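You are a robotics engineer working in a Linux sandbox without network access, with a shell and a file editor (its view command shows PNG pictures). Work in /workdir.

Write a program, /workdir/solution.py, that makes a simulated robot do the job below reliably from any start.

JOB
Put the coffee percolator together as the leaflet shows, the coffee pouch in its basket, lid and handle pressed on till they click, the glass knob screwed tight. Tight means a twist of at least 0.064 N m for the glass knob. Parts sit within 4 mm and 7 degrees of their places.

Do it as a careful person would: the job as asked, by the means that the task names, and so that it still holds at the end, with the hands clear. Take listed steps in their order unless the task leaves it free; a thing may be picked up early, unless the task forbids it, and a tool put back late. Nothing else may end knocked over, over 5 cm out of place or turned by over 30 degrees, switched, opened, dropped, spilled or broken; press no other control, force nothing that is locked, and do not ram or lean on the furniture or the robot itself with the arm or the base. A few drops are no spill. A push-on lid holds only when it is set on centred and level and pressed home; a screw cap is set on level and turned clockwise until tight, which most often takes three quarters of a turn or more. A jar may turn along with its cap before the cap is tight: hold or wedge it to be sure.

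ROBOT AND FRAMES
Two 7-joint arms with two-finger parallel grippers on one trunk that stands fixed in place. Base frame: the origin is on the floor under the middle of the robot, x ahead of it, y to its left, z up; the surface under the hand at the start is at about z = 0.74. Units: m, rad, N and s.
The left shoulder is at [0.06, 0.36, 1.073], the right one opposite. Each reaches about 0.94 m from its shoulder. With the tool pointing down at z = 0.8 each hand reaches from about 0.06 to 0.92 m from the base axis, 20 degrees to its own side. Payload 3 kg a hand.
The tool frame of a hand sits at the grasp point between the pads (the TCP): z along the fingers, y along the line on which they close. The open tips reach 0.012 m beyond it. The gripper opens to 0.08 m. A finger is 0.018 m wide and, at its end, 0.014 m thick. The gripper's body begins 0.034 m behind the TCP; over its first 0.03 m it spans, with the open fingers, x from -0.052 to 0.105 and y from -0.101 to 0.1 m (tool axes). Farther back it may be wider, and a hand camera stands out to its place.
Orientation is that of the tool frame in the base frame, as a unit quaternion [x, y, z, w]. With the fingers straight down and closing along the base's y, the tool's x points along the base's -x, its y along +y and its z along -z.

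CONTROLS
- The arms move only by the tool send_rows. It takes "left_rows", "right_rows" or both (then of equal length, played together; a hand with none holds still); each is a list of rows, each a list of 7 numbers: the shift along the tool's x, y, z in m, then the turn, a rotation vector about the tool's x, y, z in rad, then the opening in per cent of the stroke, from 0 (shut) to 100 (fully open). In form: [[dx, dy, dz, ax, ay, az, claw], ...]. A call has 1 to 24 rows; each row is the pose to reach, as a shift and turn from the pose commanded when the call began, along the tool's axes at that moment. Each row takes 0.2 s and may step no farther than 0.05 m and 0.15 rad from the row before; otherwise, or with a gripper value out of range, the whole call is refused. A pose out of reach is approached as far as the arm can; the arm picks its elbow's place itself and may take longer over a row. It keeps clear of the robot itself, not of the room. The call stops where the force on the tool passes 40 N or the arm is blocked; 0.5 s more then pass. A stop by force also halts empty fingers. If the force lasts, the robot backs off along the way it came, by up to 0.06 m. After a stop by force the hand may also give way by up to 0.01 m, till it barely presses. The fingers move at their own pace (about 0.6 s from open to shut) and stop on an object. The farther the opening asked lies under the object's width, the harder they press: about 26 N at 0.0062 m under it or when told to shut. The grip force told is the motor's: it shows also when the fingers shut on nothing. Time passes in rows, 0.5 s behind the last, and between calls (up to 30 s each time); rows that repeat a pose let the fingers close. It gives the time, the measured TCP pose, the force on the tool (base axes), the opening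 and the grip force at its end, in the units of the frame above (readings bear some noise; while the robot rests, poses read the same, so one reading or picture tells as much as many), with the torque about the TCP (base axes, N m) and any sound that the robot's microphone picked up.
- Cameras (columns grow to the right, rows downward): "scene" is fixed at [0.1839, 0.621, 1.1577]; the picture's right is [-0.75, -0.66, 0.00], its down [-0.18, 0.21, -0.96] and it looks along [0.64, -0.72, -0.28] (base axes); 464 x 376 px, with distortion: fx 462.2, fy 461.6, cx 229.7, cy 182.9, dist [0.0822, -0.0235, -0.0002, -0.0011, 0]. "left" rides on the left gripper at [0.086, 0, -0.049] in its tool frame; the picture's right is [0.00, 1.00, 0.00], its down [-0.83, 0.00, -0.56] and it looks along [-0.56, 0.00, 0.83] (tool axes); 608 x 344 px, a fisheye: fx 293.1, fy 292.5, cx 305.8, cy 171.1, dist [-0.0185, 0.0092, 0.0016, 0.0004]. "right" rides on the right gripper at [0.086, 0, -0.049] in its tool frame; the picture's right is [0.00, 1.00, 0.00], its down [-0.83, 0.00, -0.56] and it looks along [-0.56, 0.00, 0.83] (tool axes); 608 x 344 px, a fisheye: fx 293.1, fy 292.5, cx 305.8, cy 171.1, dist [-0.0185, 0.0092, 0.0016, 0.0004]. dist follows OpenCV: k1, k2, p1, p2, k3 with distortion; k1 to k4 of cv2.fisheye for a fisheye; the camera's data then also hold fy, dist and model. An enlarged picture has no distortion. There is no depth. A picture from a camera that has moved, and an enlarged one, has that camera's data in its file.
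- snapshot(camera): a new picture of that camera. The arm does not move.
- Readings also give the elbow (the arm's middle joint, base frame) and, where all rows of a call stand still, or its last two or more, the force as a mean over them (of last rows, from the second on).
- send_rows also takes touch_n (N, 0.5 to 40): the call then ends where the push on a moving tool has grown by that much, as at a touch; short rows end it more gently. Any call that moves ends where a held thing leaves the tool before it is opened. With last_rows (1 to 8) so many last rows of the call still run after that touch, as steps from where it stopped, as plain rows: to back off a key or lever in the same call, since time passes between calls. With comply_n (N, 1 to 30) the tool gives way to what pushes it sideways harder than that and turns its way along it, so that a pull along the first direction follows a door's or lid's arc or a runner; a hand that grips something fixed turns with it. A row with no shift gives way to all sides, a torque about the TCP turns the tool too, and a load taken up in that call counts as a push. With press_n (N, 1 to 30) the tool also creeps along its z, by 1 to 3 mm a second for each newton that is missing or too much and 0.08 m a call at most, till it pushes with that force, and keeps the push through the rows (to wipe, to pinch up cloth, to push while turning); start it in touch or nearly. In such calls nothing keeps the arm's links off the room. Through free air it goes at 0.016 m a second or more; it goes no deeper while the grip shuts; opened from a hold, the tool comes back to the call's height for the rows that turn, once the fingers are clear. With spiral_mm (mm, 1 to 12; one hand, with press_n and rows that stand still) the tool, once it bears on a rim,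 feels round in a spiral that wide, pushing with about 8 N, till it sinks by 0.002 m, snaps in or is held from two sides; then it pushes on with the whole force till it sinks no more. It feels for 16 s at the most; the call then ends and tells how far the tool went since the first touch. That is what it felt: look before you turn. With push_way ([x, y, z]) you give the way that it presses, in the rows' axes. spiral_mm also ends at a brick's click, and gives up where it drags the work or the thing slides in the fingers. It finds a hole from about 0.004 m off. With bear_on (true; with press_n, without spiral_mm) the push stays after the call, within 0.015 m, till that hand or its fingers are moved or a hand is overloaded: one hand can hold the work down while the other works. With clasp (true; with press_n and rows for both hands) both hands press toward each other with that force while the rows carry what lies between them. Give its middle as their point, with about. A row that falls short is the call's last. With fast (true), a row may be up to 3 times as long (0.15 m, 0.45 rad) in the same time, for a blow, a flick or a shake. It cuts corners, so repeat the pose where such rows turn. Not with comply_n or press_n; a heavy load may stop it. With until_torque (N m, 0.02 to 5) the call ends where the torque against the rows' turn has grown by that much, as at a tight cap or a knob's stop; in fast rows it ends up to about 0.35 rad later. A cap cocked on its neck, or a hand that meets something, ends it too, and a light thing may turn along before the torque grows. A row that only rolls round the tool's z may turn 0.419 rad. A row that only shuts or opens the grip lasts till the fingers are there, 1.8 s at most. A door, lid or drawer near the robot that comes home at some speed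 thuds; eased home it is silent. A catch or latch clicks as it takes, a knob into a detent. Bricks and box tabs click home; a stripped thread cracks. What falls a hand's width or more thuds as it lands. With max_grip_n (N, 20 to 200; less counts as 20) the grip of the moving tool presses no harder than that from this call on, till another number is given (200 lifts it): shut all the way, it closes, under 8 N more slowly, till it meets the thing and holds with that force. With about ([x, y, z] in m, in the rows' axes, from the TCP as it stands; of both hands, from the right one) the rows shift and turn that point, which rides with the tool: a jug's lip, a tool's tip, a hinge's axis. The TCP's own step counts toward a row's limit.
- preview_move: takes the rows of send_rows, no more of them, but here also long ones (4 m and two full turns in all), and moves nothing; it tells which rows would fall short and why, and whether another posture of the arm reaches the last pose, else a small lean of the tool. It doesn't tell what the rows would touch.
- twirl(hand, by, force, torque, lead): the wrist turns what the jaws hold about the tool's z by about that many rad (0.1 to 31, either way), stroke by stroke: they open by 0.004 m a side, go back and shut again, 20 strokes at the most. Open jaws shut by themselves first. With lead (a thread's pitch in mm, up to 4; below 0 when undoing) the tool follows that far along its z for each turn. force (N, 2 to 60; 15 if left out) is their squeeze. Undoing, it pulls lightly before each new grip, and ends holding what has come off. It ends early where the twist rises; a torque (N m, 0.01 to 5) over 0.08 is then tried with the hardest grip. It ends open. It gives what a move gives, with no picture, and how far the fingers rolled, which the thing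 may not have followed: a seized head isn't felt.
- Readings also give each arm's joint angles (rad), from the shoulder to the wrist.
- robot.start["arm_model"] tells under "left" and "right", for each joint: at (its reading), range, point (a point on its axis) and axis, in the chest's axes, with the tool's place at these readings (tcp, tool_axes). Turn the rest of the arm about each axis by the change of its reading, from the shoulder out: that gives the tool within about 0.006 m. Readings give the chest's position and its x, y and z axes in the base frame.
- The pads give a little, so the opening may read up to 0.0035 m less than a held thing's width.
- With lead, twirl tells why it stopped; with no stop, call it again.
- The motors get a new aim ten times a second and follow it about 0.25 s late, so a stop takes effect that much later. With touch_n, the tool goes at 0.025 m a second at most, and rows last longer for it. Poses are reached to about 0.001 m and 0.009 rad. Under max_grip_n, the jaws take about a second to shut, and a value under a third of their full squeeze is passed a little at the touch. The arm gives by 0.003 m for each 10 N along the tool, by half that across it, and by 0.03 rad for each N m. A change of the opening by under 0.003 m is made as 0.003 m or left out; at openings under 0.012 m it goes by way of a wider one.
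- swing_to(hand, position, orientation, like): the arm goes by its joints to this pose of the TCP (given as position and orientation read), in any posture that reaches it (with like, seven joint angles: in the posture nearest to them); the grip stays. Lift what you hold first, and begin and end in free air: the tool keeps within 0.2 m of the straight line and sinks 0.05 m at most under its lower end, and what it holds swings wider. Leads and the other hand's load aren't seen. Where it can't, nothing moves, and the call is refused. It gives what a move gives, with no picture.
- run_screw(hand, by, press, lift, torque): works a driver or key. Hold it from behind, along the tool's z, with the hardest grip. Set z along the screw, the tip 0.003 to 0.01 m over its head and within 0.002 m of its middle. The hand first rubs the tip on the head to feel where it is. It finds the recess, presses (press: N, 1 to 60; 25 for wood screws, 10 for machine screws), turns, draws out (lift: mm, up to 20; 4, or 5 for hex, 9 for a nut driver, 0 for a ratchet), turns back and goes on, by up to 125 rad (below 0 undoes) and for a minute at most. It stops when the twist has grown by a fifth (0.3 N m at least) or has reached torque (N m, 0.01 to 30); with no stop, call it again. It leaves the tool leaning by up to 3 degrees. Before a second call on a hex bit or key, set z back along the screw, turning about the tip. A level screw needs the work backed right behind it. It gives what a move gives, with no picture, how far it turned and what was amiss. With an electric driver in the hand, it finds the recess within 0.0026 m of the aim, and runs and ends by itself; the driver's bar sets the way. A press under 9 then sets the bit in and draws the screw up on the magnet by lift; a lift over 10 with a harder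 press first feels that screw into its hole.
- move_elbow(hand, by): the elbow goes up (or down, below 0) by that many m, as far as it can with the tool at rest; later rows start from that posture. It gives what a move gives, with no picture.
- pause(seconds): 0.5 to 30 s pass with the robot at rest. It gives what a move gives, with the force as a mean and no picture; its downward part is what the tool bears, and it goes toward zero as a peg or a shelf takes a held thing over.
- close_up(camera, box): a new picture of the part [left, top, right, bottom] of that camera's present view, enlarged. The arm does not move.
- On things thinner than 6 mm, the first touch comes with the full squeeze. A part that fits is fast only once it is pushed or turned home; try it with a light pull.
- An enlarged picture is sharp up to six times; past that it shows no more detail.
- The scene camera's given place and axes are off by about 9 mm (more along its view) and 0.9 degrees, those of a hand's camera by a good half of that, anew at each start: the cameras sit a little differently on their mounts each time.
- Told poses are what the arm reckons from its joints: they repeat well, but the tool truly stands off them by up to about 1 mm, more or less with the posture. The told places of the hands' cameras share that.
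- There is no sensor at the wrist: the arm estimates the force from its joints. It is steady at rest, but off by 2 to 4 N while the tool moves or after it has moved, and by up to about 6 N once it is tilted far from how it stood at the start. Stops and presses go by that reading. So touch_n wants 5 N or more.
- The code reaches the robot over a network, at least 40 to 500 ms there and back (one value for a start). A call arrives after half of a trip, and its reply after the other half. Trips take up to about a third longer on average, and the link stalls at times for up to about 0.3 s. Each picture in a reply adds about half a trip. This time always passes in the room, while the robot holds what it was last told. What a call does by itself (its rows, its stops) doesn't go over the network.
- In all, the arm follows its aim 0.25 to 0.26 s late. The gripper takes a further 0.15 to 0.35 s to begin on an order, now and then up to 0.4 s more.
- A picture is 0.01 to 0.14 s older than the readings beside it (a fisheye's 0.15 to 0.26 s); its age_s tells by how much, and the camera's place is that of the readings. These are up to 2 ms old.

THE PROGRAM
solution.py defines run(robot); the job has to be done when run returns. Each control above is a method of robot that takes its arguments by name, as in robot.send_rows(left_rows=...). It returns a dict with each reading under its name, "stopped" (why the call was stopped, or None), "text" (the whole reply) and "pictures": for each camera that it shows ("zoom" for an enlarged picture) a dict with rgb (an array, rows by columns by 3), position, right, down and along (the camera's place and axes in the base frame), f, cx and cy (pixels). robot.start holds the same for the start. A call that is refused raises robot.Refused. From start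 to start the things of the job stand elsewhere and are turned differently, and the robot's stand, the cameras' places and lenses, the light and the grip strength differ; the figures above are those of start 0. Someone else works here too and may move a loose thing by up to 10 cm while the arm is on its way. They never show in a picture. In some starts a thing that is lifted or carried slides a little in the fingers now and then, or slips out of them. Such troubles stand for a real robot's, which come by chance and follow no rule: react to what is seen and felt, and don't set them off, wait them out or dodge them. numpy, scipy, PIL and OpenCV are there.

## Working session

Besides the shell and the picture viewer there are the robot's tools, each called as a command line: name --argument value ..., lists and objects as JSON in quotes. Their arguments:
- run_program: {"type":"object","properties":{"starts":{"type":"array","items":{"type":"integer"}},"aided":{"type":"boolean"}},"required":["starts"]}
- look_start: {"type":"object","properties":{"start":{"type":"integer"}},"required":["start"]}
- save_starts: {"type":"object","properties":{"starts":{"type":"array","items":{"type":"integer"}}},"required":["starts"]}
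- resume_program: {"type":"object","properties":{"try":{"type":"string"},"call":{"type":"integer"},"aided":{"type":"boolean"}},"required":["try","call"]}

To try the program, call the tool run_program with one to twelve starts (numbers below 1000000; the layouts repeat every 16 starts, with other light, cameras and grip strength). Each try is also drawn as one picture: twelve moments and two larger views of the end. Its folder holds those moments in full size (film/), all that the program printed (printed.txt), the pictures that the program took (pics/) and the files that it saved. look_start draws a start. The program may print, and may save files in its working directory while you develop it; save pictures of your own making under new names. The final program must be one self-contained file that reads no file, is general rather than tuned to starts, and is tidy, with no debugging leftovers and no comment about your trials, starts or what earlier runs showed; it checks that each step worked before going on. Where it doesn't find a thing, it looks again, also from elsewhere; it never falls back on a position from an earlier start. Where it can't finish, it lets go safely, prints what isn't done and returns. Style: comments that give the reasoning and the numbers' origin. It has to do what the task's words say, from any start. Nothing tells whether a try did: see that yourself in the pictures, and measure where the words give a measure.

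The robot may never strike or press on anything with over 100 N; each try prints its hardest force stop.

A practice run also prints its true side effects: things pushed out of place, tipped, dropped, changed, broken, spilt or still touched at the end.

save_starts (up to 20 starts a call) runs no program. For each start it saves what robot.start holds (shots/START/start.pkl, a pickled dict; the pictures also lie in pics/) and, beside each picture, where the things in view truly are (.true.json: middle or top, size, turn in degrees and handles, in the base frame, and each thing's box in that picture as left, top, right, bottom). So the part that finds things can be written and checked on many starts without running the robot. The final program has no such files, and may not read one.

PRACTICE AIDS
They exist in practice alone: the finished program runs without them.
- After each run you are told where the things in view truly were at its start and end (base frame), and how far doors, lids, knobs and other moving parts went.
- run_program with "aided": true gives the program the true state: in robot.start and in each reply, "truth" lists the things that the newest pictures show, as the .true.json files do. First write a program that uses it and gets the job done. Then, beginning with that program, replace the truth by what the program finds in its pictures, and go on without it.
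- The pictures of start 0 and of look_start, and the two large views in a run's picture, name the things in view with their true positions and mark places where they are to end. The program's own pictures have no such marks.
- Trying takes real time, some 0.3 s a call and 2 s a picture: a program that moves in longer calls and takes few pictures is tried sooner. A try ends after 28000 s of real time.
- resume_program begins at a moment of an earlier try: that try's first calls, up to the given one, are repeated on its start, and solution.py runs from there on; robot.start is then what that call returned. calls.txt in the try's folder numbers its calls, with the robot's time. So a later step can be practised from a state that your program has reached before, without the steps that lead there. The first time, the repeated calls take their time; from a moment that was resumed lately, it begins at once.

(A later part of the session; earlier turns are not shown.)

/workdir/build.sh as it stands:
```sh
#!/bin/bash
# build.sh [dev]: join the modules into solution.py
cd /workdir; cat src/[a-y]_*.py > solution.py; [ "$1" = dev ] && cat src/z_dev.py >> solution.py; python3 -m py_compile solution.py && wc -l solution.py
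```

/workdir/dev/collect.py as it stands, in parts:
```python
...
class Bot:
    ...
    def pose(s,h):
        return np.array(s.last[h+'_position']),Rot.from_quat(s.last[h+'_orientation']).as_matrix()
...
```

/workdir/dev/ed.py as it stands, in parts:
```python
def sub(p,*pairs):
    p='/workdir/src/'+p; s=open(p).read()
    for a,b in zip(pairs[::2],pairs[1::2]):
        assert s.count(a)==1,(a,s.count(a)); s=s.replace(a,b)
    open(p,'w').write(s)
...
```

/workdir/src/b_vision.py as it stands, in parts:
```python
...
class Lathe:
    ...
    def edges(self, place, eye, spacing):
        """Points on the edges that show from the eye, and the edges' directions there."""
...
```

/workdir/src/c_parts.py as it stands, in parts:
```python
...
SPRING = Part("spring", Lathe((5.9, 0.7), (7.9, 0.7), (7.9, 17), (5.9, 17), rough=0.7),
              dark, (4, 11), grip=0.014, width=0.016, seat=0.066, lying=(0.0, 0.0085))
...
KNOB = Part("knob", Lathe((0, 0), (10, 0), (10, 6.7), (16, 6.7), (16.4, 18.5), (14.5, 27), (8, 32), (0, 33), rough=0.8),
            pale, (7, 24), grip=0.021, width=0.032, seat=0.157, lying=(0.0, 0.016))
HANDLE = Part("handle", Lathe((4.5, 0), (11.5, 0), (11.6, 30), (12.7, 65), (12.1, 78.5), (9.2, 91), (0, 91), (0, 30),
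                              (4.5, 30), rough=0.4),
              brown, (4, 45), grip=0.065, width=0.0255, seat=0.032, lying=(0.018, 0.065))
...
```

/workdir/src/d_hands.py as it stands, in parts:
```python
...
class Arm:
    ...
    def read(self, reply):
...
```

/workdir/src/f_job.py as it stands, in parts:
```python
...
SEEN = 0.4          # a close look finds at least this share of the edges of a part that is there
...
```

```bash
cd /workdir && cat src/e_table.py
```

```text
# ----------------------------------------------------------------------------------- table


class Relief:
    """How high some points stand over the table, as a map, grown by a margin."""

    CELL, CORNER, SIZE = 3 * MM, np.array([0.2, -0.9]), np.array([330, 560])

    def __init__(self, points, margin):
        heights = np.zeros(self.SIZE[::-1], np.float32)
        x, y = np.clip(np.round(self.cells(points)).astype(int), 0, self.SIZE - 1).T
        np.maximum.at(heights, (y, x), points[:, 2] - TABLE + margin)
        self.heights = cv2.dilate(heights, disc((margin + SKIN / 2) / self.CELL))

    def cells(self, points):
        return (points[:, :2] - self.CORNER) / self.CELL

    def headroom(self, points):
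        """How far these points could go down before one meets something."""
        return (points[:, 2] - TABLE - sample(self.heights, self.cells(points))).min()


@dataclass(frozen=True)
class Grasp:
    """direct: held like this, the part can go on to the pot or, if it has fallen, be stood up."""
    arm: Arm
    pose: Pose
    opening: float
    direct: bool
    cost: float


# Beyond these the camera, or on the other side the box behind the palm, comes down to the table.
TILTS = np.radians([0, 10, -10, 18, -18, 26, -26, 34, -34, -42])
# What it costs to pass other things this close, and to set a part down and take it anew.
CROWDING = ((0.02, 0.0), (0.01, 1.0), (0.005, 3.0), (0.002, 12.0))
RELAY = 6.0


def grip_poses(arm, part, place):
    """The ways to hold the part, as poses, openings and whether they suit the assembly."""
    yaws = arm.yaws(place.foot)
    if part is POT:
        # One finger goes inside the wall, which is 48.4 mm out there and leans by 0.048 rad.
        for yaw, side in product(yaws, (1, -1)):
            wall = place.along(part.grip) + 0.0484 * heading(yaw + side * np.pi / 2)
            yield Pose(wall, yaw, 0.0, 0.048 * side), gape(part), True
    elif place.lies():
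        # To come upright, its top has to be on the camera's side. For more reach, the jaws may
        # come down askew and turn it as they shut.
        for end, skew, tilt, roll in product((np.pi, 0), (0, 0.25, -0.25, 0.5, -0.5), TILTS, (0, 0.2, -0.2)):
            yaw = yaws.mean() + wrap(bearing(place.axis) + end + skew - yaws.mean())
            if yaws[0] <= yaw <= yaws[-1]:
                pose, opening = Pose(place.along(part.lying[1]), yaw, tilt, roll), gape(part) + 0.03 * abs(skew)
                rise = max(-3 * MM, TABLE + 2 * MM - pose.outward(pad_corners(opening))[:, 2].min())
                # The handle is fitted by the right hand, held level. The others are stood on the
                # table, which the hand only gets near enough to if it leans the other way now.
                suited = arm.side < 0 and skew == tilt == roll == 0 if part is HANDLE else tilt > 0.3 and roll == 0
                yield pose.moved(rise / pose.axes[2, 2] * pose.axes[:, 2]), opening, suited and end > 0
    else:
        for yaw, tilt in product(yaws, TILTS):
            pose = Pose(np.zeros(3), yaw, tilt)
            rise = -pose.outward(pad_corners(0))[:, 2].min() - TIPS
            yield pose.moved(place.along(part.grip + rise)), gape(part), tilt == 0 and part is not HANDLE


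def pad_corners(opening):
    return np.array([corner for box in hand_boxes(opening)[:2] for corner in product(*box.T)])


class Table:
    """What is known to stand where, and the ways and grips that keep clear of it."""

    def __init__(self, arms):
        self.arms = arms
        self.places = {}  # of the pot and of the parts that lie loose
        self.yaw = 0.0    # of the pot's pin
        self.fitted = []
        self.walls = np.zeros((0, 3))  # the tops of all else: leaflet, stove, other people's things
        self.front = 0.0
        self.duds = []    # sightings that a close look didn't bear out

    def without(self, part):
        table = copy(self)
        table.places = {other: place for other, place in self.places.items() if other is not part}
        return table

    def seat(self, part):
        out = PIN_OUT * heading(self.yaw) * (part is HANDLE)
        return Place(self.places[POT].along(part.seat) + out, UP)

    def skin(self, part):
        skins = [part.shape.surface(self.places[part])]
        if part is POT:
            skins += [self.tube_skin(), *(inner.shape.surface(self.seat(inner)) for inner in self.fitted)]
        return np.vstack(skins)

    def tube_skin(self):
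        centres, _, radii = tubes(self.places[POT], self.yaw)
        return np.vstack([centres + radii * way for way in (UP, -UP, *ring(1, 0, 8))])

    def obstacles(self):
        return np.vstack([self.walls, *(self.skin(part) for part in self.places)])

    def screens(self):
        return [part.shape.screen(place) for part, place in self.places.items()]

    # -- from wide views

    def survey(self, views):
        """Find the front edge, the pot, the loose parts and the walls anew."""
        self.front = np.median([front_edge(view) for view in views])
        spots = TABLE_SPOTS[TABLE_SPOTS[:, 0] > self.front]
        self.places, covered = {}, [np.zeros(view.light.shape[:2], np.float32) for view in views]
        # A small part looks like a piece of a big one, so the big ones claim their pixels first.
        # Faint sightings, and parts that have fallen over, have to wait for a second round.
        for fallen, part in product((False, True), (POT, LID, BASKET, STEM, POUCH, PLATE, KNOB, HANDLE, SPRING)):
            if part in self.fitted or part in self.places:
                continue
            seen = [(view, place) for view, mask in zip(views, covered) for place in sightings(view, part, spots, fallen)
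                    if sample(mask, view.pixels(middle(part, place))) < 0.5]
            score, place = max(((self.credit(part, view, place, seen), place) for view, place in seen),
                               key=lambda pair: pair[0], default=(0.0, None))
            if score < (0.3 if fallen or part is POT else 0.6):
                continue
            if part is POT:
                self.yaw = pot_yaw(views, place)
            self.places[part] = at_rest(part, place)
            covered = [np.maximum(mask, view.silhouette(self.skin(part))) for view, mask in zip(views, covered)]
        self.walls = walls(views, covered, self.front)

    def credit(self, part, view, place, seen):
        """A sighting counts for more where another view has it too."""
        def same(other):
            return gap(middle(part, place), middle(part, other)) < 0.02

        second = max((other.match for source, other in seen if source is not view and same(other)), default=0.0)
        return (place.match + second / 2) * 0.6 ** sum(name is part and same(dud) for name, dud in self.duds)

    # -- plans

    def grasp(self, part, arms=None):
        """The cheapest way to take the part that is in reach and clear, or None."""
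        options = []
        for arm in arms or self.arms:
            at_pot = part is POT or self.places[part].lies() or arm.works_at(self.places[POT])
            for pose, opening, suited in grip_poses(arm, part, self.places[part]):
                spare, direct = arm.spare_reach(pose), suited and at_pot
                if spare > 0.012:
                    cost = (RELAY * (not direct) + 5 * abs(pose.tilt) + 10 * abs(pose.roll) + 50 * max(0, 0.05 - spare)
                            + 50 * (opening - gape(part)) + 0.3 * abs(pose.yaw - arm.azimuth(pose.position)))
                    options.append(Grasp(arm, pose, opening, direct, cost))
        if not options:
            return None
        points = np.vstack([self.without(part).obstacles(), self.tube_skin()])
        reliefs = [(Relief(points, margin), extra) for margin, extra in CROWDING]
        best = None
        for option in sorted(options, key=lambda option: option.cost):
            if best and best.cost <= option.cost:
                break
            skin = option.arm.skin(option.pose, option.opening)
            cost = option.cost + next((extra for relief, extra in reliefs if relief.headroom(skin) > 0), np.inf)
            if cost < (best.cost if best else np.inf):
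                best = replace(option, cost=cost)
        return best

    def workable(self, limit):
        """Whether both hands work at the pot, and each part in its turn costs less than limit."""
        if not all(arm.works_at(self.places[POT]) for arm in self.arms):
            return False
        table = self
        for part in (part for part in STEPS if part in self.places):
            grasp = table.grasp(part)
            if not grasp or grasp.cost > limit:
                return False
            table = table.without(part)
        return True

    def handy(self, part, limit):
        """Whether the part can be taken in a direct grip for less than limit."""
        grasp = self.grasp(part)
        return grasp is not None and grasp.direct and grasp.cost < limit

    def berth(self, arm, model, wish, suits):
        """A pose like the model, as near as can be to a wished point, that sets the held part on
        a free spot such that suits approves of the table as it would then be. Or None."""
        part, relief = arm.part, Relief(self.obstacles(), 0.015)
        centre, lies = middle(part, arm.hold), arm.held(model).lies()
        # Down till the part stands on the table, or the hand is 2 mm over it.
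        lowest = min(model.outward(arm.load)[:, 2].min(), arm.skin(model, part.width)[:, 2].min() - 2 * MM)
        # The table is known to be there between the things that stand on it.
        sides = [arm.taken.outward(centre)[1], *(place.foot[1] for place in self.places.values())]
        spots = at_height([0.72, 0.0], model.outward(centre)[2] + TABLE - lowest) + grid((0.18, 0.6, 0), 0.015)
        spots = spots[(spots[:, 1] > min(sides) - 0.05) & (spots[:, 1] < max(sides) + 0.01)]
        for spot in spots[np.argsort(gap(spots, wish))]:
            for yaw in sorted(arm.yaws(spot), key=lambda yaw: abs(yaw - model.yaw)):
                pose = replace(model, yaw=yaw).putting(centre, spot)
                load = pose.outward(arm.load)
                if relief.headroom(load) < -3 * MM or load[load[:, 2] < TABLE + 0.03, 0].min() < self.front + 0.015:
                    break
                if arm.spare_reach(pose) > 0.012 and relief.headroom(arm.skin(pose, gape(part))) > -3 * MM:
                    if suits(self.after(arm, pose)):
                        return pose
                    if not lies:  # it stands the same at any yaw
                        break
        return None

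    def after(self, arm, pose):
        """The table as it is once the held part has been let go at this pose."""
        table = copy(self)
        table.places = {**self.places, arm.part: at_rest(arm.part, arm.held(pose))}
        table.yaw = self.yaw + (pose.yaw - arm.taken.yaw) * (arm.part is POT)
        return table

    def route(self, arm, goal):
        """The way to the goal, each pose raised till hand and load are clear. A load stays low,
        so that it takes no harm if it slips; an empty hand goes over the top of any part."""
        relief = Relief(self.obstacles(), 0.015)
        poses = [arm.pose, *arm.pose.way_to(goal, 0.02)]
        needs = np.array([pose.position[2] + 0.01 - relief.headroom(arm.body(pose)) for pose in poses])
        end = max(goal.position[2], needs[-1])
        if not arm.part:
            needs = np.maximum(needs, 0.95)
        # The arm cuts corners, so it is up a step early and stays up a step late.
        apart = np.abs(np.subtract.outer(*[np.arange(len(poses))] * 2))
        heights = (needs - 0.03 * np.maximum(apart - 1, 0)).max(axis=1)
        heights = np.maximum(heights, [min(poses[0].position[2], pose.position[2]) for pose in poses])
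        return [arm.within_reach(replace(pose, position=at_height(pose.position, z)), 0.004)
                for pose, z in zip([poses[0], *poses, goal, goal], [heights[0], *heights, heights[-1], end])]


def front_edge(view):
    """The x of the table's front edge: the best straight line across the view near the robot."""
    line = np.array([0.52, view.eye[1], TABLE]) + grid((0, 0.12, 0), 6 * MM)
    shifts = grid((0.08, 0, 0), 2 * MM)
    return line[0, 0] + shifts[view.support(line, np.tile([0, 1, 0], (len(line), 1)), shifts, 4 * MM).argmax(), 0]


def walls(views, covered, front):
    """The tops of whatever is neither table nor a known part. Each such patch counts as a convex
    block, as high as the level at which the views see wood through it."""
    # The table's sheen is up to 0.25 less warm than the rest of it; paper and steel are greyer.
    grey = [cv2.morphologyEx((view.colours[1] < -0.25).astype(np.float32), cv2.MORPH_OPEN, disc(4)) for view in views]
    unknown = [mask * (1 - cv2.dilate(known, disc(8))) for mask, known in zip(grey, covered)]
    bare = [1 - cv2.morphologyEx(mask, cv2.MORPH_CLOSE, disc(10)) for mask in grey]

    def seen(masks, points):
        return np.any([(sample(mask, view.pixels(points)) > 0.5) & view.shows(points)
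                       for view, mask in zip(views, masks)], axis=0)

    spots = np.array([0.8, -0.1, TABLE]) + grid((0.3, 0.78, 0), 6 * MM)
    rising = (spots[:, 0] > front + 0.01) & seen(unknown, spots) & ~seen(bare, spots)
    taken = rising.astype(np.uint8).reshape(len(np.unique(spots[:, 0])), -1)
    for _ in range(13):  # to 1.0 m, the top of the leaflet
        spots[rising, 2] += 0.02
        rising[rising] = ~seen(bare, spots[rising])
    for outline in cv2.findContours(taken, cv2.RETR_EXTERNAL, cv2.CHAIN_APPROX_SIMPLE)[0]:
        inside = cv2.fillConvexPoly(np.zeros_like(taken), cv2.convexHull(outline), 1).ravel() > 0
        spots[inside, 2] = spots[inside, 2].max()
    return spots[spots[:, 2] > TABLE]
```

```bash
cd /workdir && sed -n 1,420p src/f_job.py
```

```text
# ------------------------------------------------------------------------------------- job


SEEN = 0.4          # a close look finds at least this share of the edges of a part that is there
HOVER = 0.07        # from this high over its grip, a part is in the middle of the hand's picture
BETWEEN = np.array([0.64, 0.0])  # the middle of where both hands reach, pointing down
# The right hand brings the handle level from its own side, so the pin is to face that way.
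HANDLE_YAW = np.radians(-105)


def below(z):
    return lambda points, eye: points[:, 2] < z


def clicked(reply):
    return "snap" in reply["text"].partition("heard")[2]


class Job:
    def __init__(self, robot):
        self.robot = robot
        self.arms = self.left, self.right = Arm(robot, "left"), Arm(robot, "right")
        self.table = Table(self.arms)
        self.snapped = []  # the parts that were heard to click home

    # -- getting about

    def park(self, arm):
        """Before its shoulder and over everything, out of the other arm's way."""
        home = Pose(np.array([0.45, 0.43 * arm.side, 1.06]), 0.0)
        if np.linalg.norm(arm.pose.position - home.position) > 0.01:
            arm.follow(self.table.route(arm, home))

    def go(self, arm, goal):
        """To the goal, or as low over it as is clear."""
        self.park(self.left if arm is self.right else self.right)
        arm.follow(self.table.route(arm, goal))

    def descend(self, arm, z):
        """Down to a height at which nothing should be in the way."""
        if arm.pose.position[2] > z + MM:
            arm.feel(z)
        if arm.pose.position[2] > z + 3 * MM:
            raise Mishap(f"the {arm.name} hand met something on its way down")

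    def by_nearness(self):
        return sorted(self.arms, key=lambda arm: gap(arm.shoulder, self.table.places[POT].foot))

    def side_on(self, arm):
        """The hand's yaw at the pot: looking across the table, with the wrist half wound."""
        return arm.azimuth(self.table.places[POT].foot) - arm.side * np.pi / 2

    # -- looking

    def search(self, part):
        """Look over the whole table, and from other places too till the pot and the part are
        found. A part that slipped over the pot may have dropped into its place."""
        table, views = self.table, []
        for x, shift in ((0.67, 0.0), (0.62, 0.11), (0.70, -0.08)):
            for arm, ys in ((self.left, (0.27, 0.04)), (self.right, (-0.19, -0.42))):
                for y in ys:
                    self.go(arm, arm.within_reach(Pose(np.array([x, y + shift, 1.09]), 0.0, -0.25), 0.02))
                    arm.rest()
                    height, width = arm.lens["rgb"].shape[:2]
                    views.append(arm.zoom([(width - height) / 2, 0, (width + height) / 2, height]))
            table.survey(views)
            if POT not in table.places:
                continue
            if part in table.places or part in table.fitted:
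                return
            table.fitted.append(part)
            if self.is_seated(self.by_nearness()[0], part):
                return
            table.fitted.remove(part)
        raise Mishap(f"the {(part if POT in table.places else POT).name} is nowhere to be seen")

    def calibrate(self, arm):
        """The cameras sit up to 6 mm off their told places, and the bores leave half a
        millimetre. The pot's rim, seen from all sides and two heights, tells the error."""
        pot, views = self.table.places[POT], []
        for spin, z, x, y in ((0, 1.04, 0, 0.06), (0, 1.04, 0, -0.06), (0, 0.95, 0, 0), (1.4, 0.98, 0.03, 0),
                              (2.8, 0.95, 0, 0), (2.8, 1.04, 0.03, 0), (1.4, 1.04, 0, 0)):
            pose = Pose(at_height(pot.foot, z), arm.azimuth(pot.foot) - arm.side * spin)
            self.go(arm, arm.within_reach(pose.moved(pose.axes @ [x, y, 0]), 0.02))
            arm.rest()
            views.append(arm.look(pot.foot + RIM, 0.012))
        mount, pot, miss = calibrate(views, POT.shape, pot, [below(TABLE + POT.grip)])
        if miss > 1.5 * MM:
            raise Mishap(f"the {arm.name} camera's views of the pot differ by {miss / MM:.0f} mm")
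        arm.mount, arm.calibrated, self.table.places[POT] = mount, True, pot

    def find(self, arm, part):
        """Measure a part on the table from where the hand is."""
        place = self.table.places[part]
        arm.rest()
        view = arm.look(part.shape.surface(place), 0.015)
        guesses, centre = [place], middle(part, place)
        if place.lies():  # from afar its ends look alike, and a short one looks the same any way up
            others = [rest.moved(at_height(centre, TABLE)) for rest in resting_places(part, True)[::3]]
            guesses += others if part in ROUGH else [at_rest(part, Place(2 * centre - place.foot, -place.axis))]
        propped = part is STEM and place.lies()
        found = max((locate([view], part.shape, guess, (0.015, 0.015, 0.01 * propped), 0.08 * guess.lies(),
                            self.table.without(part).screens()) for guess in guesses), key=lambda result: result.match)
        if found.match < SEEN:
            self.table.duds.append((part, place))
            raise Mishap(f"the {part.name} is not where it was seen")
        self.table.places[part] = at_rest(part, found)
        return self.table.places[part]

    def find_pot(self, view, screens=()):
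        """Measure the pot by its rim, or by the lid that covers it. The height is left as
        measured: the errors of a view drop out between things that were measured in it."""
        table = self.table
        top = LID if LID in table.fitted else POT
        if KNOB in table.fitted:
            screens = [*screens, KNOB.shape.screen(table.seat(KNOB))]
        found = locate([view], top.shape, table.seat(top), (0.012, 0.012, 2 * MM),
                       screens=[below(TABLE + POT.grip), *screens])
        if found.match < SEEN:
            raise Mishap(f"the {top.name} is not where it was seen")
        table.places[POT] = at_rest(POT, found)
        return Place(found.along(-top.seat), UP)

    def measure_load(self, arm):
        """Measure the held part, which may have slid in the fingers."""
        part, guess = arm.part, arm.held()
        view = arm.look(part.shape.surface(guess), 0.012)
        if part in ROUGH:
            # Only its line of sight is sure. The fingers take a part within 1.5 mm, so one that
            # seems nearer to the camera than that has slid down.
            held = locate([view], part.shape, guess, (0.014, 0.014, 0))
            sight, level = middle(part, held) - view.eye, heading(arm.pose.yaw)
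            held = held.moved(sight * max(0.0, (guess.foot - held.foot) @ level - 1.5 * MM) / (sight @ level))
        else:
            held = locate([view], part.shape, guess, (8 * MM, 8 * MM, 0.01), 0.04)
        if held.match < SEEN:
            raise Mishap(f"the {part.name} hangs askew in the fingers")
        arm.note_hold(held)

    def is_seated(self, arm, part):
        """Look, if need be from a second side, whether the part sits in its place."""
        table = self.table
        for swing in (0.0, arm.side * np.pi / 2):
            yaw = (table.yaw + np.pi if part is HANDLE else self.side_on(arm)) + swing
            yaw = min(arm.yaws(table.places[POT].foot), key=lambda other: abs(wrap(other - yaw)))
            # The deeper it lies in the pot, the steeper the look has to be.
            over = at_height(table.seat(part).foot, 0.99) + 0.03 * (part in (STEM, SPRING)) * heading(yaw)
            self.go(arm, arm.within_reach(Pose(over, yaw), 0.01))
            arm.rest()
            try:
                pot = self.find_pot(arm.look(table.places[POT].foot + RIM, 0.012))
            except Mishap:
                continue
            seat = table.seat(part).moved((pot.foot[2] - TABLE) * UP)
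            screens = [other.shape.screen(table.seat(other)) for other in (POT, *table.fitted) if other is not part]
            sharp = part not in (*ROUGH, HANDLE)  # the handle is seen end on
            found = locate([arm.look(part.shape.surface(seat), 0.012)], part.shape, seat,
                           (5 * MM, 5 * MM, 6 * MM * sharp), 0.05 * sharp, screens)
            # The collar under the spring has half of the spring's edges.
            if (found.match > (0.7 if part is SPRING else SEEN) and found.axis[2] > np.cos(np.radians(7))
                    and np.linalg.norm(middle(part, found) - middle(part, seat)) < 4 * MM):
                return True
        return False

    # -- taking and setting down

    def pick(self, part, arms=None):
        """Take the part in the best way there is, and tell which that was."""
        for _ in range(5):
            grasp = self.table.grasp(part, arms)
            if not grasp:
                self.make_room(part)
                continue
            arm, guess = grasp.arm, self.table.places[part]
            hover = arm.within_reach(grasp.pose.moved(HOVER * UP), 0.005)
            self.go(arm, hover)
            arm.set_jaws(grasp.opening)
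            self.descend(arm, hover.position[2])
            place = self.find(arm, part)
            # The plan holds as long as the part lies within its margins.
            if (np.linalg.norm(middle(part, place) - middle(part, guess)) < 4 * MM
                    and np.linalg.norm(place.axis - guess.axis) * part.shape.height < 5 * MM):
                break
        else:
            raise Mishap(f"the {part.name} doesn't keep still")
        spin = wrap(bearing(place.axis) - bearing(guess.axis)) * place.lies()
        pose = replace(grasp.pose, yaw=grasp.pose.yaw + spin).putting(grasp.pose.inward(guess.foot), place.foot)
        arm.settle(pose.moved(0.045 * UP), 0.8 * MM)
        self.descend(arm, pose.position[2])
        if place.lies():  # flat pads turn it square to themselves
            axis = sloping(pose.yaw + np.pi * (heading(pose.yaw) @ place.axis < 0), np.arcsin(place.axis[2]))
            self.table.places[part] = place = Place(place.along(part.lying[1]) - part.lying[1] * axis, axis)
        arm.grip(part, place, self.table.skin(part))
        del self.table.places[part]
        return grasp

    def set_down(self, arm, model, wish, *tests):
        """Put the held part, with the hand as in the model pose, on the free spot nearest to the
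        wished one that passes the first test that any spot passes."""
        part, table = arm.part, self.table
        berth = next(filter(None, (table.berth(arm, model, wish, test) for test in tests)), None)
        if not berth:
            raise Mishap(f"there is no room to set the {part.name} down")
        self.go(arm, berth)
        arm.settle(replace(berth, position=at_height(berth.position, arm.pose.position[2])), MM)
        arm.feel(berth.position[2] - MM)
        if arm.pose.position[2] > berth.position[2] + 0.02:
            raise Mishap(f"something is under the {part.name}")
        after = table.after(arm, arm.pose)
        table.places, table.yaw = after.places, after.yaw
        arm.release()
        arm.rise(0.05)

    def make_room(self, part):
        """Set aside a loose part that keeps the hands from this one."""
        table = self.table
        for other in STEPS:
            if other is not part and other in table.places and table.without(other).grasp(part) and table.grasp(other):
                arm = self.pick(other).arm
                self.set_down(arm, arm.taken, arm.taken.position, lambda after: after.grasp(part) and after.grasp(other))
                return
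        raise Mishap(f"no hand gets at the {part.name}")

    def place_pot(self, limit):
        """Bring the pot to where both hands can work at it and it hems nothing in. Once the
        basket is in, there is no room for a finger inside its wall."""
        if BASKET not in self.table.fitted and not self.table.workable(limit):
            arm = self.pick(POT, [arm for arm in self.arms if arm.calibrated]).arm
            self.set_down(arm, arm.taken, BETWEEN, lambda after: after.workable(limit),
                          lambda after: all(hand.works_at(after.places[POT]) for hand in self.arms),
                          lambda after: self.right.works_at(after.places[POT]))

    def fetch(self, part):
        """Get the part into a hand that can fit it. One that is far off or hemmed in is first
        taken with a leaning hand and set down within reach; one that has fallen is stood up."""
        for _ in range(5):
            grasp = self.pick(part)
            arm, model = grasp.arm, grasp.arm.taken
            if part is HANDLE and not arm.held().lies():
                model = replace(model, tilt=-1.1)  # so steep that it lies down when it is let go
            elif grasp.direct and part is not HANDLE and arm.held().lies():
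                model = arm.upright(model.position, model.yaw)
            elif grasp.direct:
                return arm
            self.set_down(arm, model, grasp.pose.position,
                          *(lambda after, limit=limit: after.handy(part, limit) for limit in (1.3, RELAY, np.inf)))
        raise Mishap(f"the {part.name} doesn't come within reach")

    def regrip(self, arm, part, place, yaw):
        """Take hold of a part that is on the pot: the handle with a level hand."""
        pose = Pose(place.along(part.grip), yaw, -np.pi / 2 * (part is HANDLE))
        before = pose.moved(-0.04 * pose.axes[:, 2])
        self.go(arm, before)
        arm.set_jaws(gape(part))
        arm.settle(before, 0.8 * MM)
        arm.send(arm.pose.way_to(pose, 4 * MM), touch_n=8)
        arm.grip(part, place, part.shape.surface(place))

    # -- fitting

    def aim(self, arm):
        """Measure the held part and what it goes onto from one pose, and give the point for its
        foot. Whatever error the camera has left is then the same for both."""
        part, table = arm.part, self.table
        yaw, top = self.side_on(arm), table.skin(POT)[:, 2].max()
        # Held 35 mm beyond the pot's axis, the widest part just leaves the stem's tip in sight.
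        self.go(arm, arm.upright(at_height(table.places[POT].foot, top + 0.027) + 0.035 * heading(yaw), yaw))
        arm.rest()
        self.measure_load(arm)
        screens = [part.shape.screen(arm.held())]
        pot = self.find_pot(arm.look(table.places[POT].foot + RIM, 0.012), screens)
        if part in (STEM, LID, KNOB):
            return pot.along(part.seat)
        stem = Place(pot.along(STEM.seat), UP)
        view = arm.look(np.array([stem.along(STEM.shape.height - k) for k in (0, 0.015)]), 0.01)
        stem = locate([view], STEM.shape, stem, (4 * MM, 4 * MM, 0), screens=[below(stem.foot[2] + 0.125), *screens])
        if stem.match < SEEN:
            raise Mishap("the stem doesn't stand in the middle of the pot")
        return stem.along(part.seat - STEM.seat)

    def lower(self, arm, seat, entry, end, step=3 * MM):
        """Bring the held part's foot exactly over the seat, just over the height at which it
        enters, and feel down to the end. Gives how high over the seat it stopped."""
        yaw = arm.pose.yaw
        arm.follow([arm.upright(at_height(seat, max(arm.held().foot[2], seat[2] + entry + 0.012)), yaw)], 0.01)
        arm.settle(arm.upright(seat + (entry + 2.5 * MM) * UP, yaw), 0.3 * MM)
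        reply = arm.feel(arm.upright(seat + end * UP, yaw).position[2], step=step)
        return arm.held().foot[2] - seat[2], reply

    def thread(self, arm):
        """The stem into the pot, or a part down the stem."""
        part = arm.part
        entry = (POT.shape.height if part is STEM else STEM.seat + STEM.shape.height) - part.seat
        for _ in range(4):
            seat = self.aim(arm)
            # The spring is let go before the palm meets the stem, the pouch before the fingers
            # meet the rim. Both are well on the stem by then, and slide down the last 4 or 5 cm.
            end = {SPRING: 0.04, POUCH: POT.shape.height + TIPS + 1.5 * MM - part.seat - arm.hold.foot[2]}.get(part, -MM)
            if self.lower(arm, seat, entry, end)[0] < entry - 7 * MM:
                arm.release()
                return
            arm.rise(0.02)
        raise Mishap(f"the {part.name} doesn't go in")

    def press_home(self, arm):
        """Push down in small steps till it clicks. The catches take about 18 N."""
        return clicked(arm.feel(arm.pose.position[2] - 0.02, force=26, step=MM))

    def put_lid(self, arm):
        for _ in range(4):
            left, reply = self.lower(arm, self.aim(arm), POT.shape.height - LID.seat, -2 * MM, MM)
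            # On its catch it stands 1 mm high; cocked on the rim, 4 mm or more.
            if clicked(reply) or left < 2.8 * MM and self.press_home(arm):
                self.snapped.append(LID)
                arm.release()
                return
            arm.rise(0.02)
        raise Mishap("the lid doesn't click home")

    def put_knob(self, arm):
        """Into the lid's neck, with a first stroke so that the thread has taken."""
        entry = LID.seat + LID.shape.height - KNOB.seat
        for _ in range(4):
            # On the thread it stands 4 mm high; on the neck's edge, 6 mm.
            if self.lower(arm, self.aim(arm), entry, 0.0, MM)[0] < entry + 3 * MM:
                self.twist(arm, 1.2)
                return
            arm.rise(0.02)
        raise Mishap("the knob doesn't go into the lid")

    def twist(self, arm, angle):
        """One clockwise stroke about the pot's axis, under a push of 10 N."""
        axis = at_height(self.table.places[POT].foot, arm.pose.position[2])
        arm.send([replace(arm.pose, yaw=arm.pose.yaw - part).putting(arm.pose.inward(axis), axis)
                  for part in np.linspace(0, angle, 22)[1:]], press_n=10)
        arm.release()
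        arm.rise(0.04)

    def screw(self, arm):
        """The arm can't feel a twist as small as the task asks for, but the pot can: pushed
        with 10 N, it takes about 0.3 N m to turn it on the table. So the knob is tight once it
        is all the way down and the pot turns along, and that also brings the pin round."""
        table, before, tight = self.table, None, False
        start = arm.yaws(table.places[POT].foot).mean() + 1.2
        for _ in range(14):
            self.go(arm, Pose(at_height(table.places[POT].foot, 0.99), start))
            arm.rest()
            view = arm.look(table.places[POT].foot + ring(0.1, 0.09, 12), 0.005)
            pot = self.find_pot(view)
            table.yaw = pot_yaw([view], pot)
            knob = locate([arm.look(KNOB.shape.surface(table.seat(KNOB)), 0.01)], KNOB.shape,
                          Place(pot.along(KNOB.seat + 2 * MM), UP), (0, 0, 5 * MM),
                          screens=[LID.shape.screen(table.seat(LID))])
            if knob.match < SEEN:
                table.fitted.remove(KNOB)
                raise Mishap("the knob is not on the lid")
            down = knob.foot[2] - pot.foot[2] < KNOB.seat + 1.5 * MM
            tight = down and (tight or before is not None and abs(wrap(table.yaw - before)) > 0.3)
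            if tight and abs(wrap(table.yaw - HANDLE_YAW)) < 0.4:
                return
            before = table.yaw
            self.regrip(arm, KNOB, knob, start)
            self.twist(arm, min(2.4, (table.yaw - HANDLE_YAW) % (2 * np.pi)) if tight else 2.4)
        raise Mishap("the knob doesn't get tight")

    def hold_pot(self):
        """The pin stands outside the pot's foot, so the push on the handle would tip the pot.
        The left hand bears on the lid's far side with shut fingers, 38 mm out, where it is
        16 mm high under them."""
        arm, table = self.left, self.table
        yaw = min(arm.yaws(table.places[POT].foot), key=lambda other: abs(wrap(other - table.yaw)))

        def touch():
            return Pose(table.seat(LID).along(0.016 + TIPS) - 0.038 * heading(yaw), yaw)

        if arm.spare_reach(touch().moved(HOVER * UP)) < 0.005:
            return
        arm.follow(table.route(arm, touch().moved(HOVER * UP)))
        arm.set_jaws(0.0)
        self.find_pot(arm.look(table.places[POT].foot + RIM, 0.012))
        arm.settle(touch().moved(0.02 * UP), MM)
        arm.feel(touch().position[2] - 4 * MM, step=2 * MM)
        arm.send([arm.pose] * 8, press_n=12, bear_on=True)

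    def find_pin(self, arm, yaw):
        """From 14 cm back the camera sees the pin over the top of the handle. It takes two
        views, 8 cm apart, to tell how far off it is."""
        table, views = self.table, []
        seat = table.seat(HANDLE)
        for aside in (0.04, -0.04):
            arm.follow([arm.upright(seat.along(0.045) + 0.13 * heading(yaw) + aside * heading(yaw + np.pi / 2), yaw)], 0.02)
            arm.rest()
            views.append(arm.look(PIN.surface(seat), 0.016))
        pin = locate(views, PIN, seat, (0.015, 0.015, MM))
        if pin.match < SEEN:
            raise Mishap("the pin is not where it was seen")
        table.yaw = bearing(pin.foot - table.places[POT].foot)
        return pin.foot

    def handle_yaw(self):
        """The level hand fits the handle from up to 45 degrees off the way the pin faces."""
        return self.table.yaw + np.clip(wrap(HANDLE_YAW - self.table.yaw), -0.8, 0.8)

    def put_handle(self, arm):
        """With the hand level, down onto the pin."""
        yaw = self.handle_yaw()
        self.go(arm, arm.upright(self.table.seat(HANDLE).along(0.045) + 0.13 * heading(yaw), yaw))
        self.hold_pot()
        for _ in range(3):
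            pin = self.find_pin(arm, yaw)
            self.measure_load(arm)
            if self.lower(arm, pin, PIN.height, 0.012, 2 * MM)[0] > PIN.height - 6 * MM:
                arm.send([arm.pose] * 4, press_n=12, spiral_mm=4, push_way=(-arm.hold.axis).tolist())
            left = arm.held().foot[2] - pin[2]
            if left < PIN.height - 6 * MM and (clicked(arm.feel(arm.pose.position[2] - left)) or self.press_home(arm)):
                self.snapped.append(HANDLE)
                arm.release()
                arm.follow([arm.pose.moved(0.06 * heading(yaw))], 0.02)
```

```bash
cd /workdir && sed -n '421,$p' src/f_job.py; cat src/z_dev.py
```

```text
                return
            arm.rise(pin[2] + 0.045 - arm.held().foot[2])
        raise Mishap("the handle doesn't click home")

    # -- the steps

    def prepare(self):
        near, far = self.by_nearness()
        if not near.calibrated:
            self.calibrate(near)
        self.place_pot(14)
        if not far.calibrated:
            self.calibrate(far)
        self.search(POT)  # all else is yet to be placed with the calibrated cameras

    def fit(self, part):
        """Bring the part into its place, going on from wherever an earlier try has left it."""
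        table, arm = self.table, self.by_nearness()[0]
        if part not in table.fitted:
            arm = self.fetch(part)
        elif part in (LID, HANDLE) and part not in self.snapped:  # it only dropped into place
            arm, yaw = (self.right, self.handle_yaw()) if part is HANDLE else (arm, self.side_on(arm))
            self.regrip(arm, part, table.seat(part), yaw)
            table.fitted.remove(part)
        if arm.part:
            {LID: self.put_lid, KNOB: self.put_knob, HANDLE: self.put_handle}.get(part, self.thread)(arm)
            table.fitted.append(part)
        if part is KNOB:
            self.screw(arm)
        if not self.is_seated(arm, part):
            table.fitted.remove(part)
            raise Mishap(f"the {part.name} doesn't sit in its place")

    def empty_hands(self):
        for arm in self.arms:
            if arm.part:
                self.set_down(arm, arm.taken, arm.taken.position, lambda after: True)
            arm.set_jaws(min(0.08, max(0.03, arm.width + 0.008 * (arm.opening == 0))))

    def step(self, part):
        """Do the step for a part. After a mishap all is looked at anew, since what was known
        may be the cause. Tells whether the step is done."""
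        for tries in range(6):
            try:
                if tries or part not in self.table.places:
                    self.empty_hands()
                    self.search(part)
                    if part is not POT:
                        self.place_pot(np.inf)
                self.prepare() if part is POT else self.fit(part)
                return True
            except (Mishap, self.robot.Refused) as trouble:
                print(f"Trouble: {trouble}.")
        return False

    def withdraw(self):
        for _ in range(3):
            try:
                self.empty_hands()
                for arm in self.arms:
                    self.park(arm)
                return
            except (Mishap, self.robot.Refused) as trouble:
                print(f"Trouble: {trouble}.")

    def run(self):
        steps = [POT, *STEPS]
        while steps and self.step(steps[0]):
            del steps[0]
        self.withdraw()
        left = [part.name for part in steps if part is not POT]
        print("Not fitted: " + ", ".join(left) + "." if left else "The percolator is put together.")


def run(robot):
    Job(robot).run()


# ======================================================================== development hooks
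import time as _time, traceback as _tb, sys as _sys, pickle as _pickle
np.set_printoptions(precision=4, suppress=True, linewidth=170)
_S = dict(truth={}, calls=0, clock=0.0, n=0, last=None, log=[])
_NAMES = {id(p.shape): p for p in (POT, *STEPS)}


class _Proxy:
    def __init__(self, robot):
        self._r, self.start, self.Refused = robot, robot.start, robot.Refused
        self._take(robot.start)

    def _take(self, r):
        for t in r.get('truth') or []:
            _S['truth'][t['name']] = t
        _S['clock'] = r.get('clock', _S['clock'])

    def __getattr__(self, name):
        def call(**kw):
            _S['calls'] += 1
            r = getattr(self._r, name)(**kw)
            self._take(r)
            heard = [l for l in r['text'].split('\n') if l.startswith('heard')]
            opts = {k: v for k, v in kw.items() if not k.endswith('rows')}
            if name == 'send_rows' and (heard or r['stopped'] or opts):
                h = 'left' if 'left_rows' in kw else 'right'
                _say('  send', h[0], opts, np.array(r[h + '_position']), 'F', r[h + '_force'], 'w', r[h + '_width'], *heard, (r['stopped'] or '')[:60])
            elif heard:
                _say('  ', name, *heard)
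            return r
        return call


def _say(*a):
    _print('[%d %.0fs]' % (_S['calls'], _S['clock']), *a, file=_OUT, flush=True)


_print, _OUT = print, open('dev.txt', 'w')


def print(*a):
    _print(*a); _say(*a)


def _true(part):
    for n, t in _S['truth'].items():
        if n.endswith(part.name) and 'burner' not in n:
            return t


_locate = locate


def locate(views, shape, place, spans, lean=0.0, screens=()):
    r = _locate(views, shape, place, spans, lean, screens)
    who = _sys._getframe(1).f_code.co_name
    if who == 'calibrate':
        return r
    if who == '<genexpr>':
        who = _sys._getframe(2).f_code.co_name
    part = _NAMES.get(id(shape)); name = part.name if part else 'pin'; t = part and _true(part); err = ''
    if t:
        c = np.array(t['centre']) + (0.002 * heading(np.radians(t['yaw'])) if part is POT else 0)
        err = 'err %s tilt %s' % (np.round((middle(part, r) - c) / MM, 1), t['tilt'])
        a = [a for a in _S['job'].arms if a.part is part]
        if a and who == 'measure_load':
            err += ' TRUE-vs-grip(tool) %s' % np.round((a[0].pose.inward(c) - middle(part, a[0].hold)) / MM, 1)
    _say('  see', who, name, 'm%.2f' % r.match, 'at', r.foot, 'moved', np.round((r.foot - place.foot) / MM, 1), 'lean %.1f' % np.degrees(np.arccos(min(1, r.axis @ place.axis))), err)
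    v = views[0]; im = v.picture['rgb'].copy()
    P, W = visible_edges(v, shape, r, 7 * v.pixel_size(r.foot), screens)
    if len(P):
        f, n, s = v.nearest_edges(P, W, max(1.8, shape.rough / v.pixel_size(r.foot)))
        for u, ss in zip(v.pixels(P), s):
            cv2.circle(im, tuple(np.round(u * 16).astype(int).tolist()), 14, (0, 255, 0) if ss > .25 else (255, 0, 0), -1, cv2.LINE_AA, 4)
    cv2.putText(im, '%d %s %s %.2f' % (_S['calls'], who, name, r.match), (4, 22), 0, 0.7, (255, 255, 0), 2)
    _S['n'] += 1
    cv2.imwrite('see_%03d_%03d_%s_%s.jpg' % (_S['calls'], _S['n'], who, name), im[..., ::-1])
    _S['log'].append(dict(call=_S['calls'], who=who, name=name, place=(place.foot, place.axis), found=(r.foot, r.axis, r.match), truth=t,
                          arms={a.name: (a.pose.position, a.pose.angles(), a.width, a.mount, a.part and a.part.name, a.hold and (a.hold.foot, a.hold.axis)) for a in _S['job'].arms},
                          arm=_S.get('arm'), pot=_S['job'].table.places[POT].foot if POT in _S['job'].table.places else None, yaw=_S['job'].table.yaw))
    return r


def _wrap(cls, name, before=None, after=None):
    f = getattr(cls, name)

    def g(self, *a, **k):
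        if before: before(self, *a, **k)
        r = f(self, *a, **k)
        if after: after(self, r, *a, **k)
        return r
    setattr(cls, name, g)


def _desc(g):
    return 'None' if g is None else '%s%s tilt%.0f roll%.0f yaw%.0f cost%.1f' % (g.arm.name, '' if g.direct else '*', *np.degrees([g.pose.tilt, g.pose.roll, g.pose.yaw]), g.cost)


_wrap(Arm, 'zoom', before=lambda s, *a: _S.update(arm=s.name))
_wrap(Table, 'survey', after=lambda s, r, v: _say('survey', 'front %.3f yaw %.0f' % (s.front, np.degrees(s.yaw)), *['%s %.2f (%.3f,%.3f)%s' % (p.name, q.match, *middle(p, q)[:2], ' LIES' * bool(q.lies() and p is not HANDLE)) for p, q in s.places.items()]))
_wrap(Job, 'calibrate', after=lambda s, r, arm: _say('calibrated', arm.name, np.round(arm.mount * 1e3, 1), s.table.places[POT].foot, 'miss %.2f' % (_S['miss'] * 1e3)))
_wrap(Job, 'pick', after=lambda s, r, part, *a: _say('picked', part.name, _desc(r), 'hold', np.round(r.arm.hold.foot * 1e3, 1)))
_wrap(Job, 'set_down', after=lambda s, r, arm, *a: _say('set down at', arm.pose.position))
_wrap(Job, 'fit', before=lambda s, part: _say('=== FIT', part.name))
_wrap(Job, 'lower', after=lambda s, r, arm, seat, entry, end, *a: _say('lowered: left %.1f (entry %.1f end %.1f)' % (r[0] * 1e3, entry * 1e3, end * 1e3), 'xy off', np.round((arm.held().foot - seat)[:2] * 1e3, 2), 'hold', np.round(arm.hold.foot * 1e3, 1), np.round(arm.hold.axis, 3)))
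_wrap(Job, 'is_seated', after=lambda s, r, arm, part: _say('seated', part.name, r, _true(part) and {k: _true(part)[k] for k in ('centre', 'tilt', 'foot_top_z')}))
_wrap(Arm, 'settle', before=lambda s, *a: _S.update(c0=_S['calls']), after=lambda s, r, goal, *a: _say('  settled in', _S['calls'] - _S['c0'], np.round((s.pose.position - goal.position) * 1e3, 2), np.round((s.pose.angles() - goal.angles()) * 1e3, 1)))
_calibrate, _pot_yaw = calibrate, pot_yaw


def calibrate(*a):
    r = _calibrate(*a); _S['miss'] = r[2]
    return r


def pot_yaw(*a):
    r = _pot_yaw(*a); t = _true(POT)
    _say('  pot yaw %.0f' % np.degrees(r), t and t['yaw'])
    return r


def run(robot):
    t0 = _time.time()
    try:
        _S['job'] = Job(_Proxy(robot))
        _S['job'].run()
    except Exception:
        print(_tb.format_exc()[-1500:])
    _pickle.dump(_S['log'], open('log.pkl', 'wb'))
    _say('FINAL', *['%s %s t%s' % (p.name, _true(p)['centre'], _true(p)['tilt']) for p in (POT, *STEPS) if _true(p)])
    _say('END real %.0fs cpu %.0fs' % (_time.time() - t0, _time.process_time()))
```

```bash
cd /workdir && cat dev/ed.py && python3 - <<'E'
exec(open('dev/ed.py').read())
sub('src/f_job.py', '''            # The collar under the spring has half of the spring's edges.
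            if (found.match > (0.7 if part is SPRING else SEEN) and found.axis[2] > np.cos(np.radians(7))
''','''            if (found.match > SEATED.get(part, 0.7) and found.axis[2] > np.cos(np.radians(7))
''')
sub('src/f_job.py', '''HOVER = 0.07  ''','''# On the pot it takes more, most often 0.7, since what lies under a part shares many of its edges.
SEATED = {KNOB: 0.78, HANDLE: 0.55}
HOVER = 0.07  ''')
sub('src/f_job.py', '''            if knob.match < SEEN:''','''            if knob.match < SEATED[KNOB]:''')
sub('src/f_job.py', '''arm.pose.yaw - part).putting''','''arm.pose.yaw - spin).putting''')
sub('src/f_job.py', '''for part in np.linspace(0, angle, 22)''','''for spin in np.linspace(0, angle, 22)''')
E
grep -h "see screw knob" runs/019_*/printed.txt | awk '{print $6}' | sort | uniq -c | head -30; ./build.sh dev
```

```text
def sub(p,*pairs):
    p='/workdir/src/'+p; s=open(p).read()
    for a,b in zip(pairs[::2],pairs[1::2]):
        assert s.count(a)==1,(a,s.count(a)); s=s.replace(a,b)
    open(p,'w').write(s)
def between(p,a,b,new):
    p='/workdir/src/'+p; s=open(p).read(); i=s.index(a); j=s.index(b,i) if b else len(s)
    open(p,'w').write(s[:i]+new+s[j:])
1686 solution.pyTraceback (most recent call last):
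  File "<stdin>", line 2, in <module>
  File "<string>", line 2, in sub
FileNotFoundError: [Errno 2] No such file or directory: '/workdir/src/src/f_job.py'
```

```bash
cd /workdir && python3 - <<'E'
exec(open('dev/ed.py').read())
sub('f_job.py', '''            # The collar under the spring has half of the spring's edges.
            if (found.match > (0.7 if part is SPRING else SEEN) and found.axis[2] > np.cos(np.radians(7))
''','''            if (found.match > SEATED.get(part, 0.7) and found.axis[2] > np.cos(np.radians(7))
''')
sub('f_job.py', '''HOVER = 0.07  ''','''# On the pot it takes more, most often 0.7, since what lies under a part shares many of its edges.
SEATED = {KNOB: 0.78, HANDLE: 0.55}
HOVER = 0.07  ''')
sub('f_job.py', '''            if knob.match < SEEN:''','''            if knob.match < SEATED[KNOB]:''')
sub('f_job.py', '''arm.pose.yaw - part).putting''','''arm.pose.yaw - spin).putting''')
sub('f_job.py', '''for part in np.linspace(0, angle, 22)''','''for spin in np.linspace(0, angle, 22)''')
E
grep -h "see [a-z_]* knob" runs/019_*/printed.txt | awk '{print $4,$6}' | sort | uniq -c | head -60; ./build.sh dev
```

```text
      1 aim m0.59
      1 aim m0.86
      1 aim m0.89
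      1 aim m0.92
      1 find m0.96
      1 find m0.97
      2 find m0.98
      1 find m0.99
      1 fit_knob m0.79
      2 fit_knob m0.84
      1 fit_knob m0.86
      1 fit_knob m0.89
      1 fit_knob m0.91
      1 fit_knob m0.92
      2 fit_knob m0.93
      2 fit_knob m0.94
      2 fit_knob m0.95
      2 fit_knob m0.97
      7 fit_knob m0.98
      1 fit_knob m0.99
      1 is_seated m0.93
      1 is_seated m0.95
      1 is_seated m0.96
      1 is_seated m0.97
1687 solution.py
```

```bash
cd /workdir && python3 - <<'E'
exec(open('dev/ed.py').read())
sub('f_job.py', '''found.match > SEATED.get(part, 0.7) and''','''found.match > (SEEN if part is HANDLE else SEATED) and''')
sub('f_job.py', '''# On the pot it takes more, most often 0.7, since what lies under a part shares many of its edges.
SEATED = {KNOB: 0.78, HANDLE: 0.55}
''','''SEATED = 0.72       # on the pot it takes more: what lies under a part has up to 2/3 of its edges
''')
sub('f_job.py', '''knob.match < SEATED[KNOB]:''','''knob.match < SEATED:''')
E
./build.sh dev
```

```text
1686 solution.py
```

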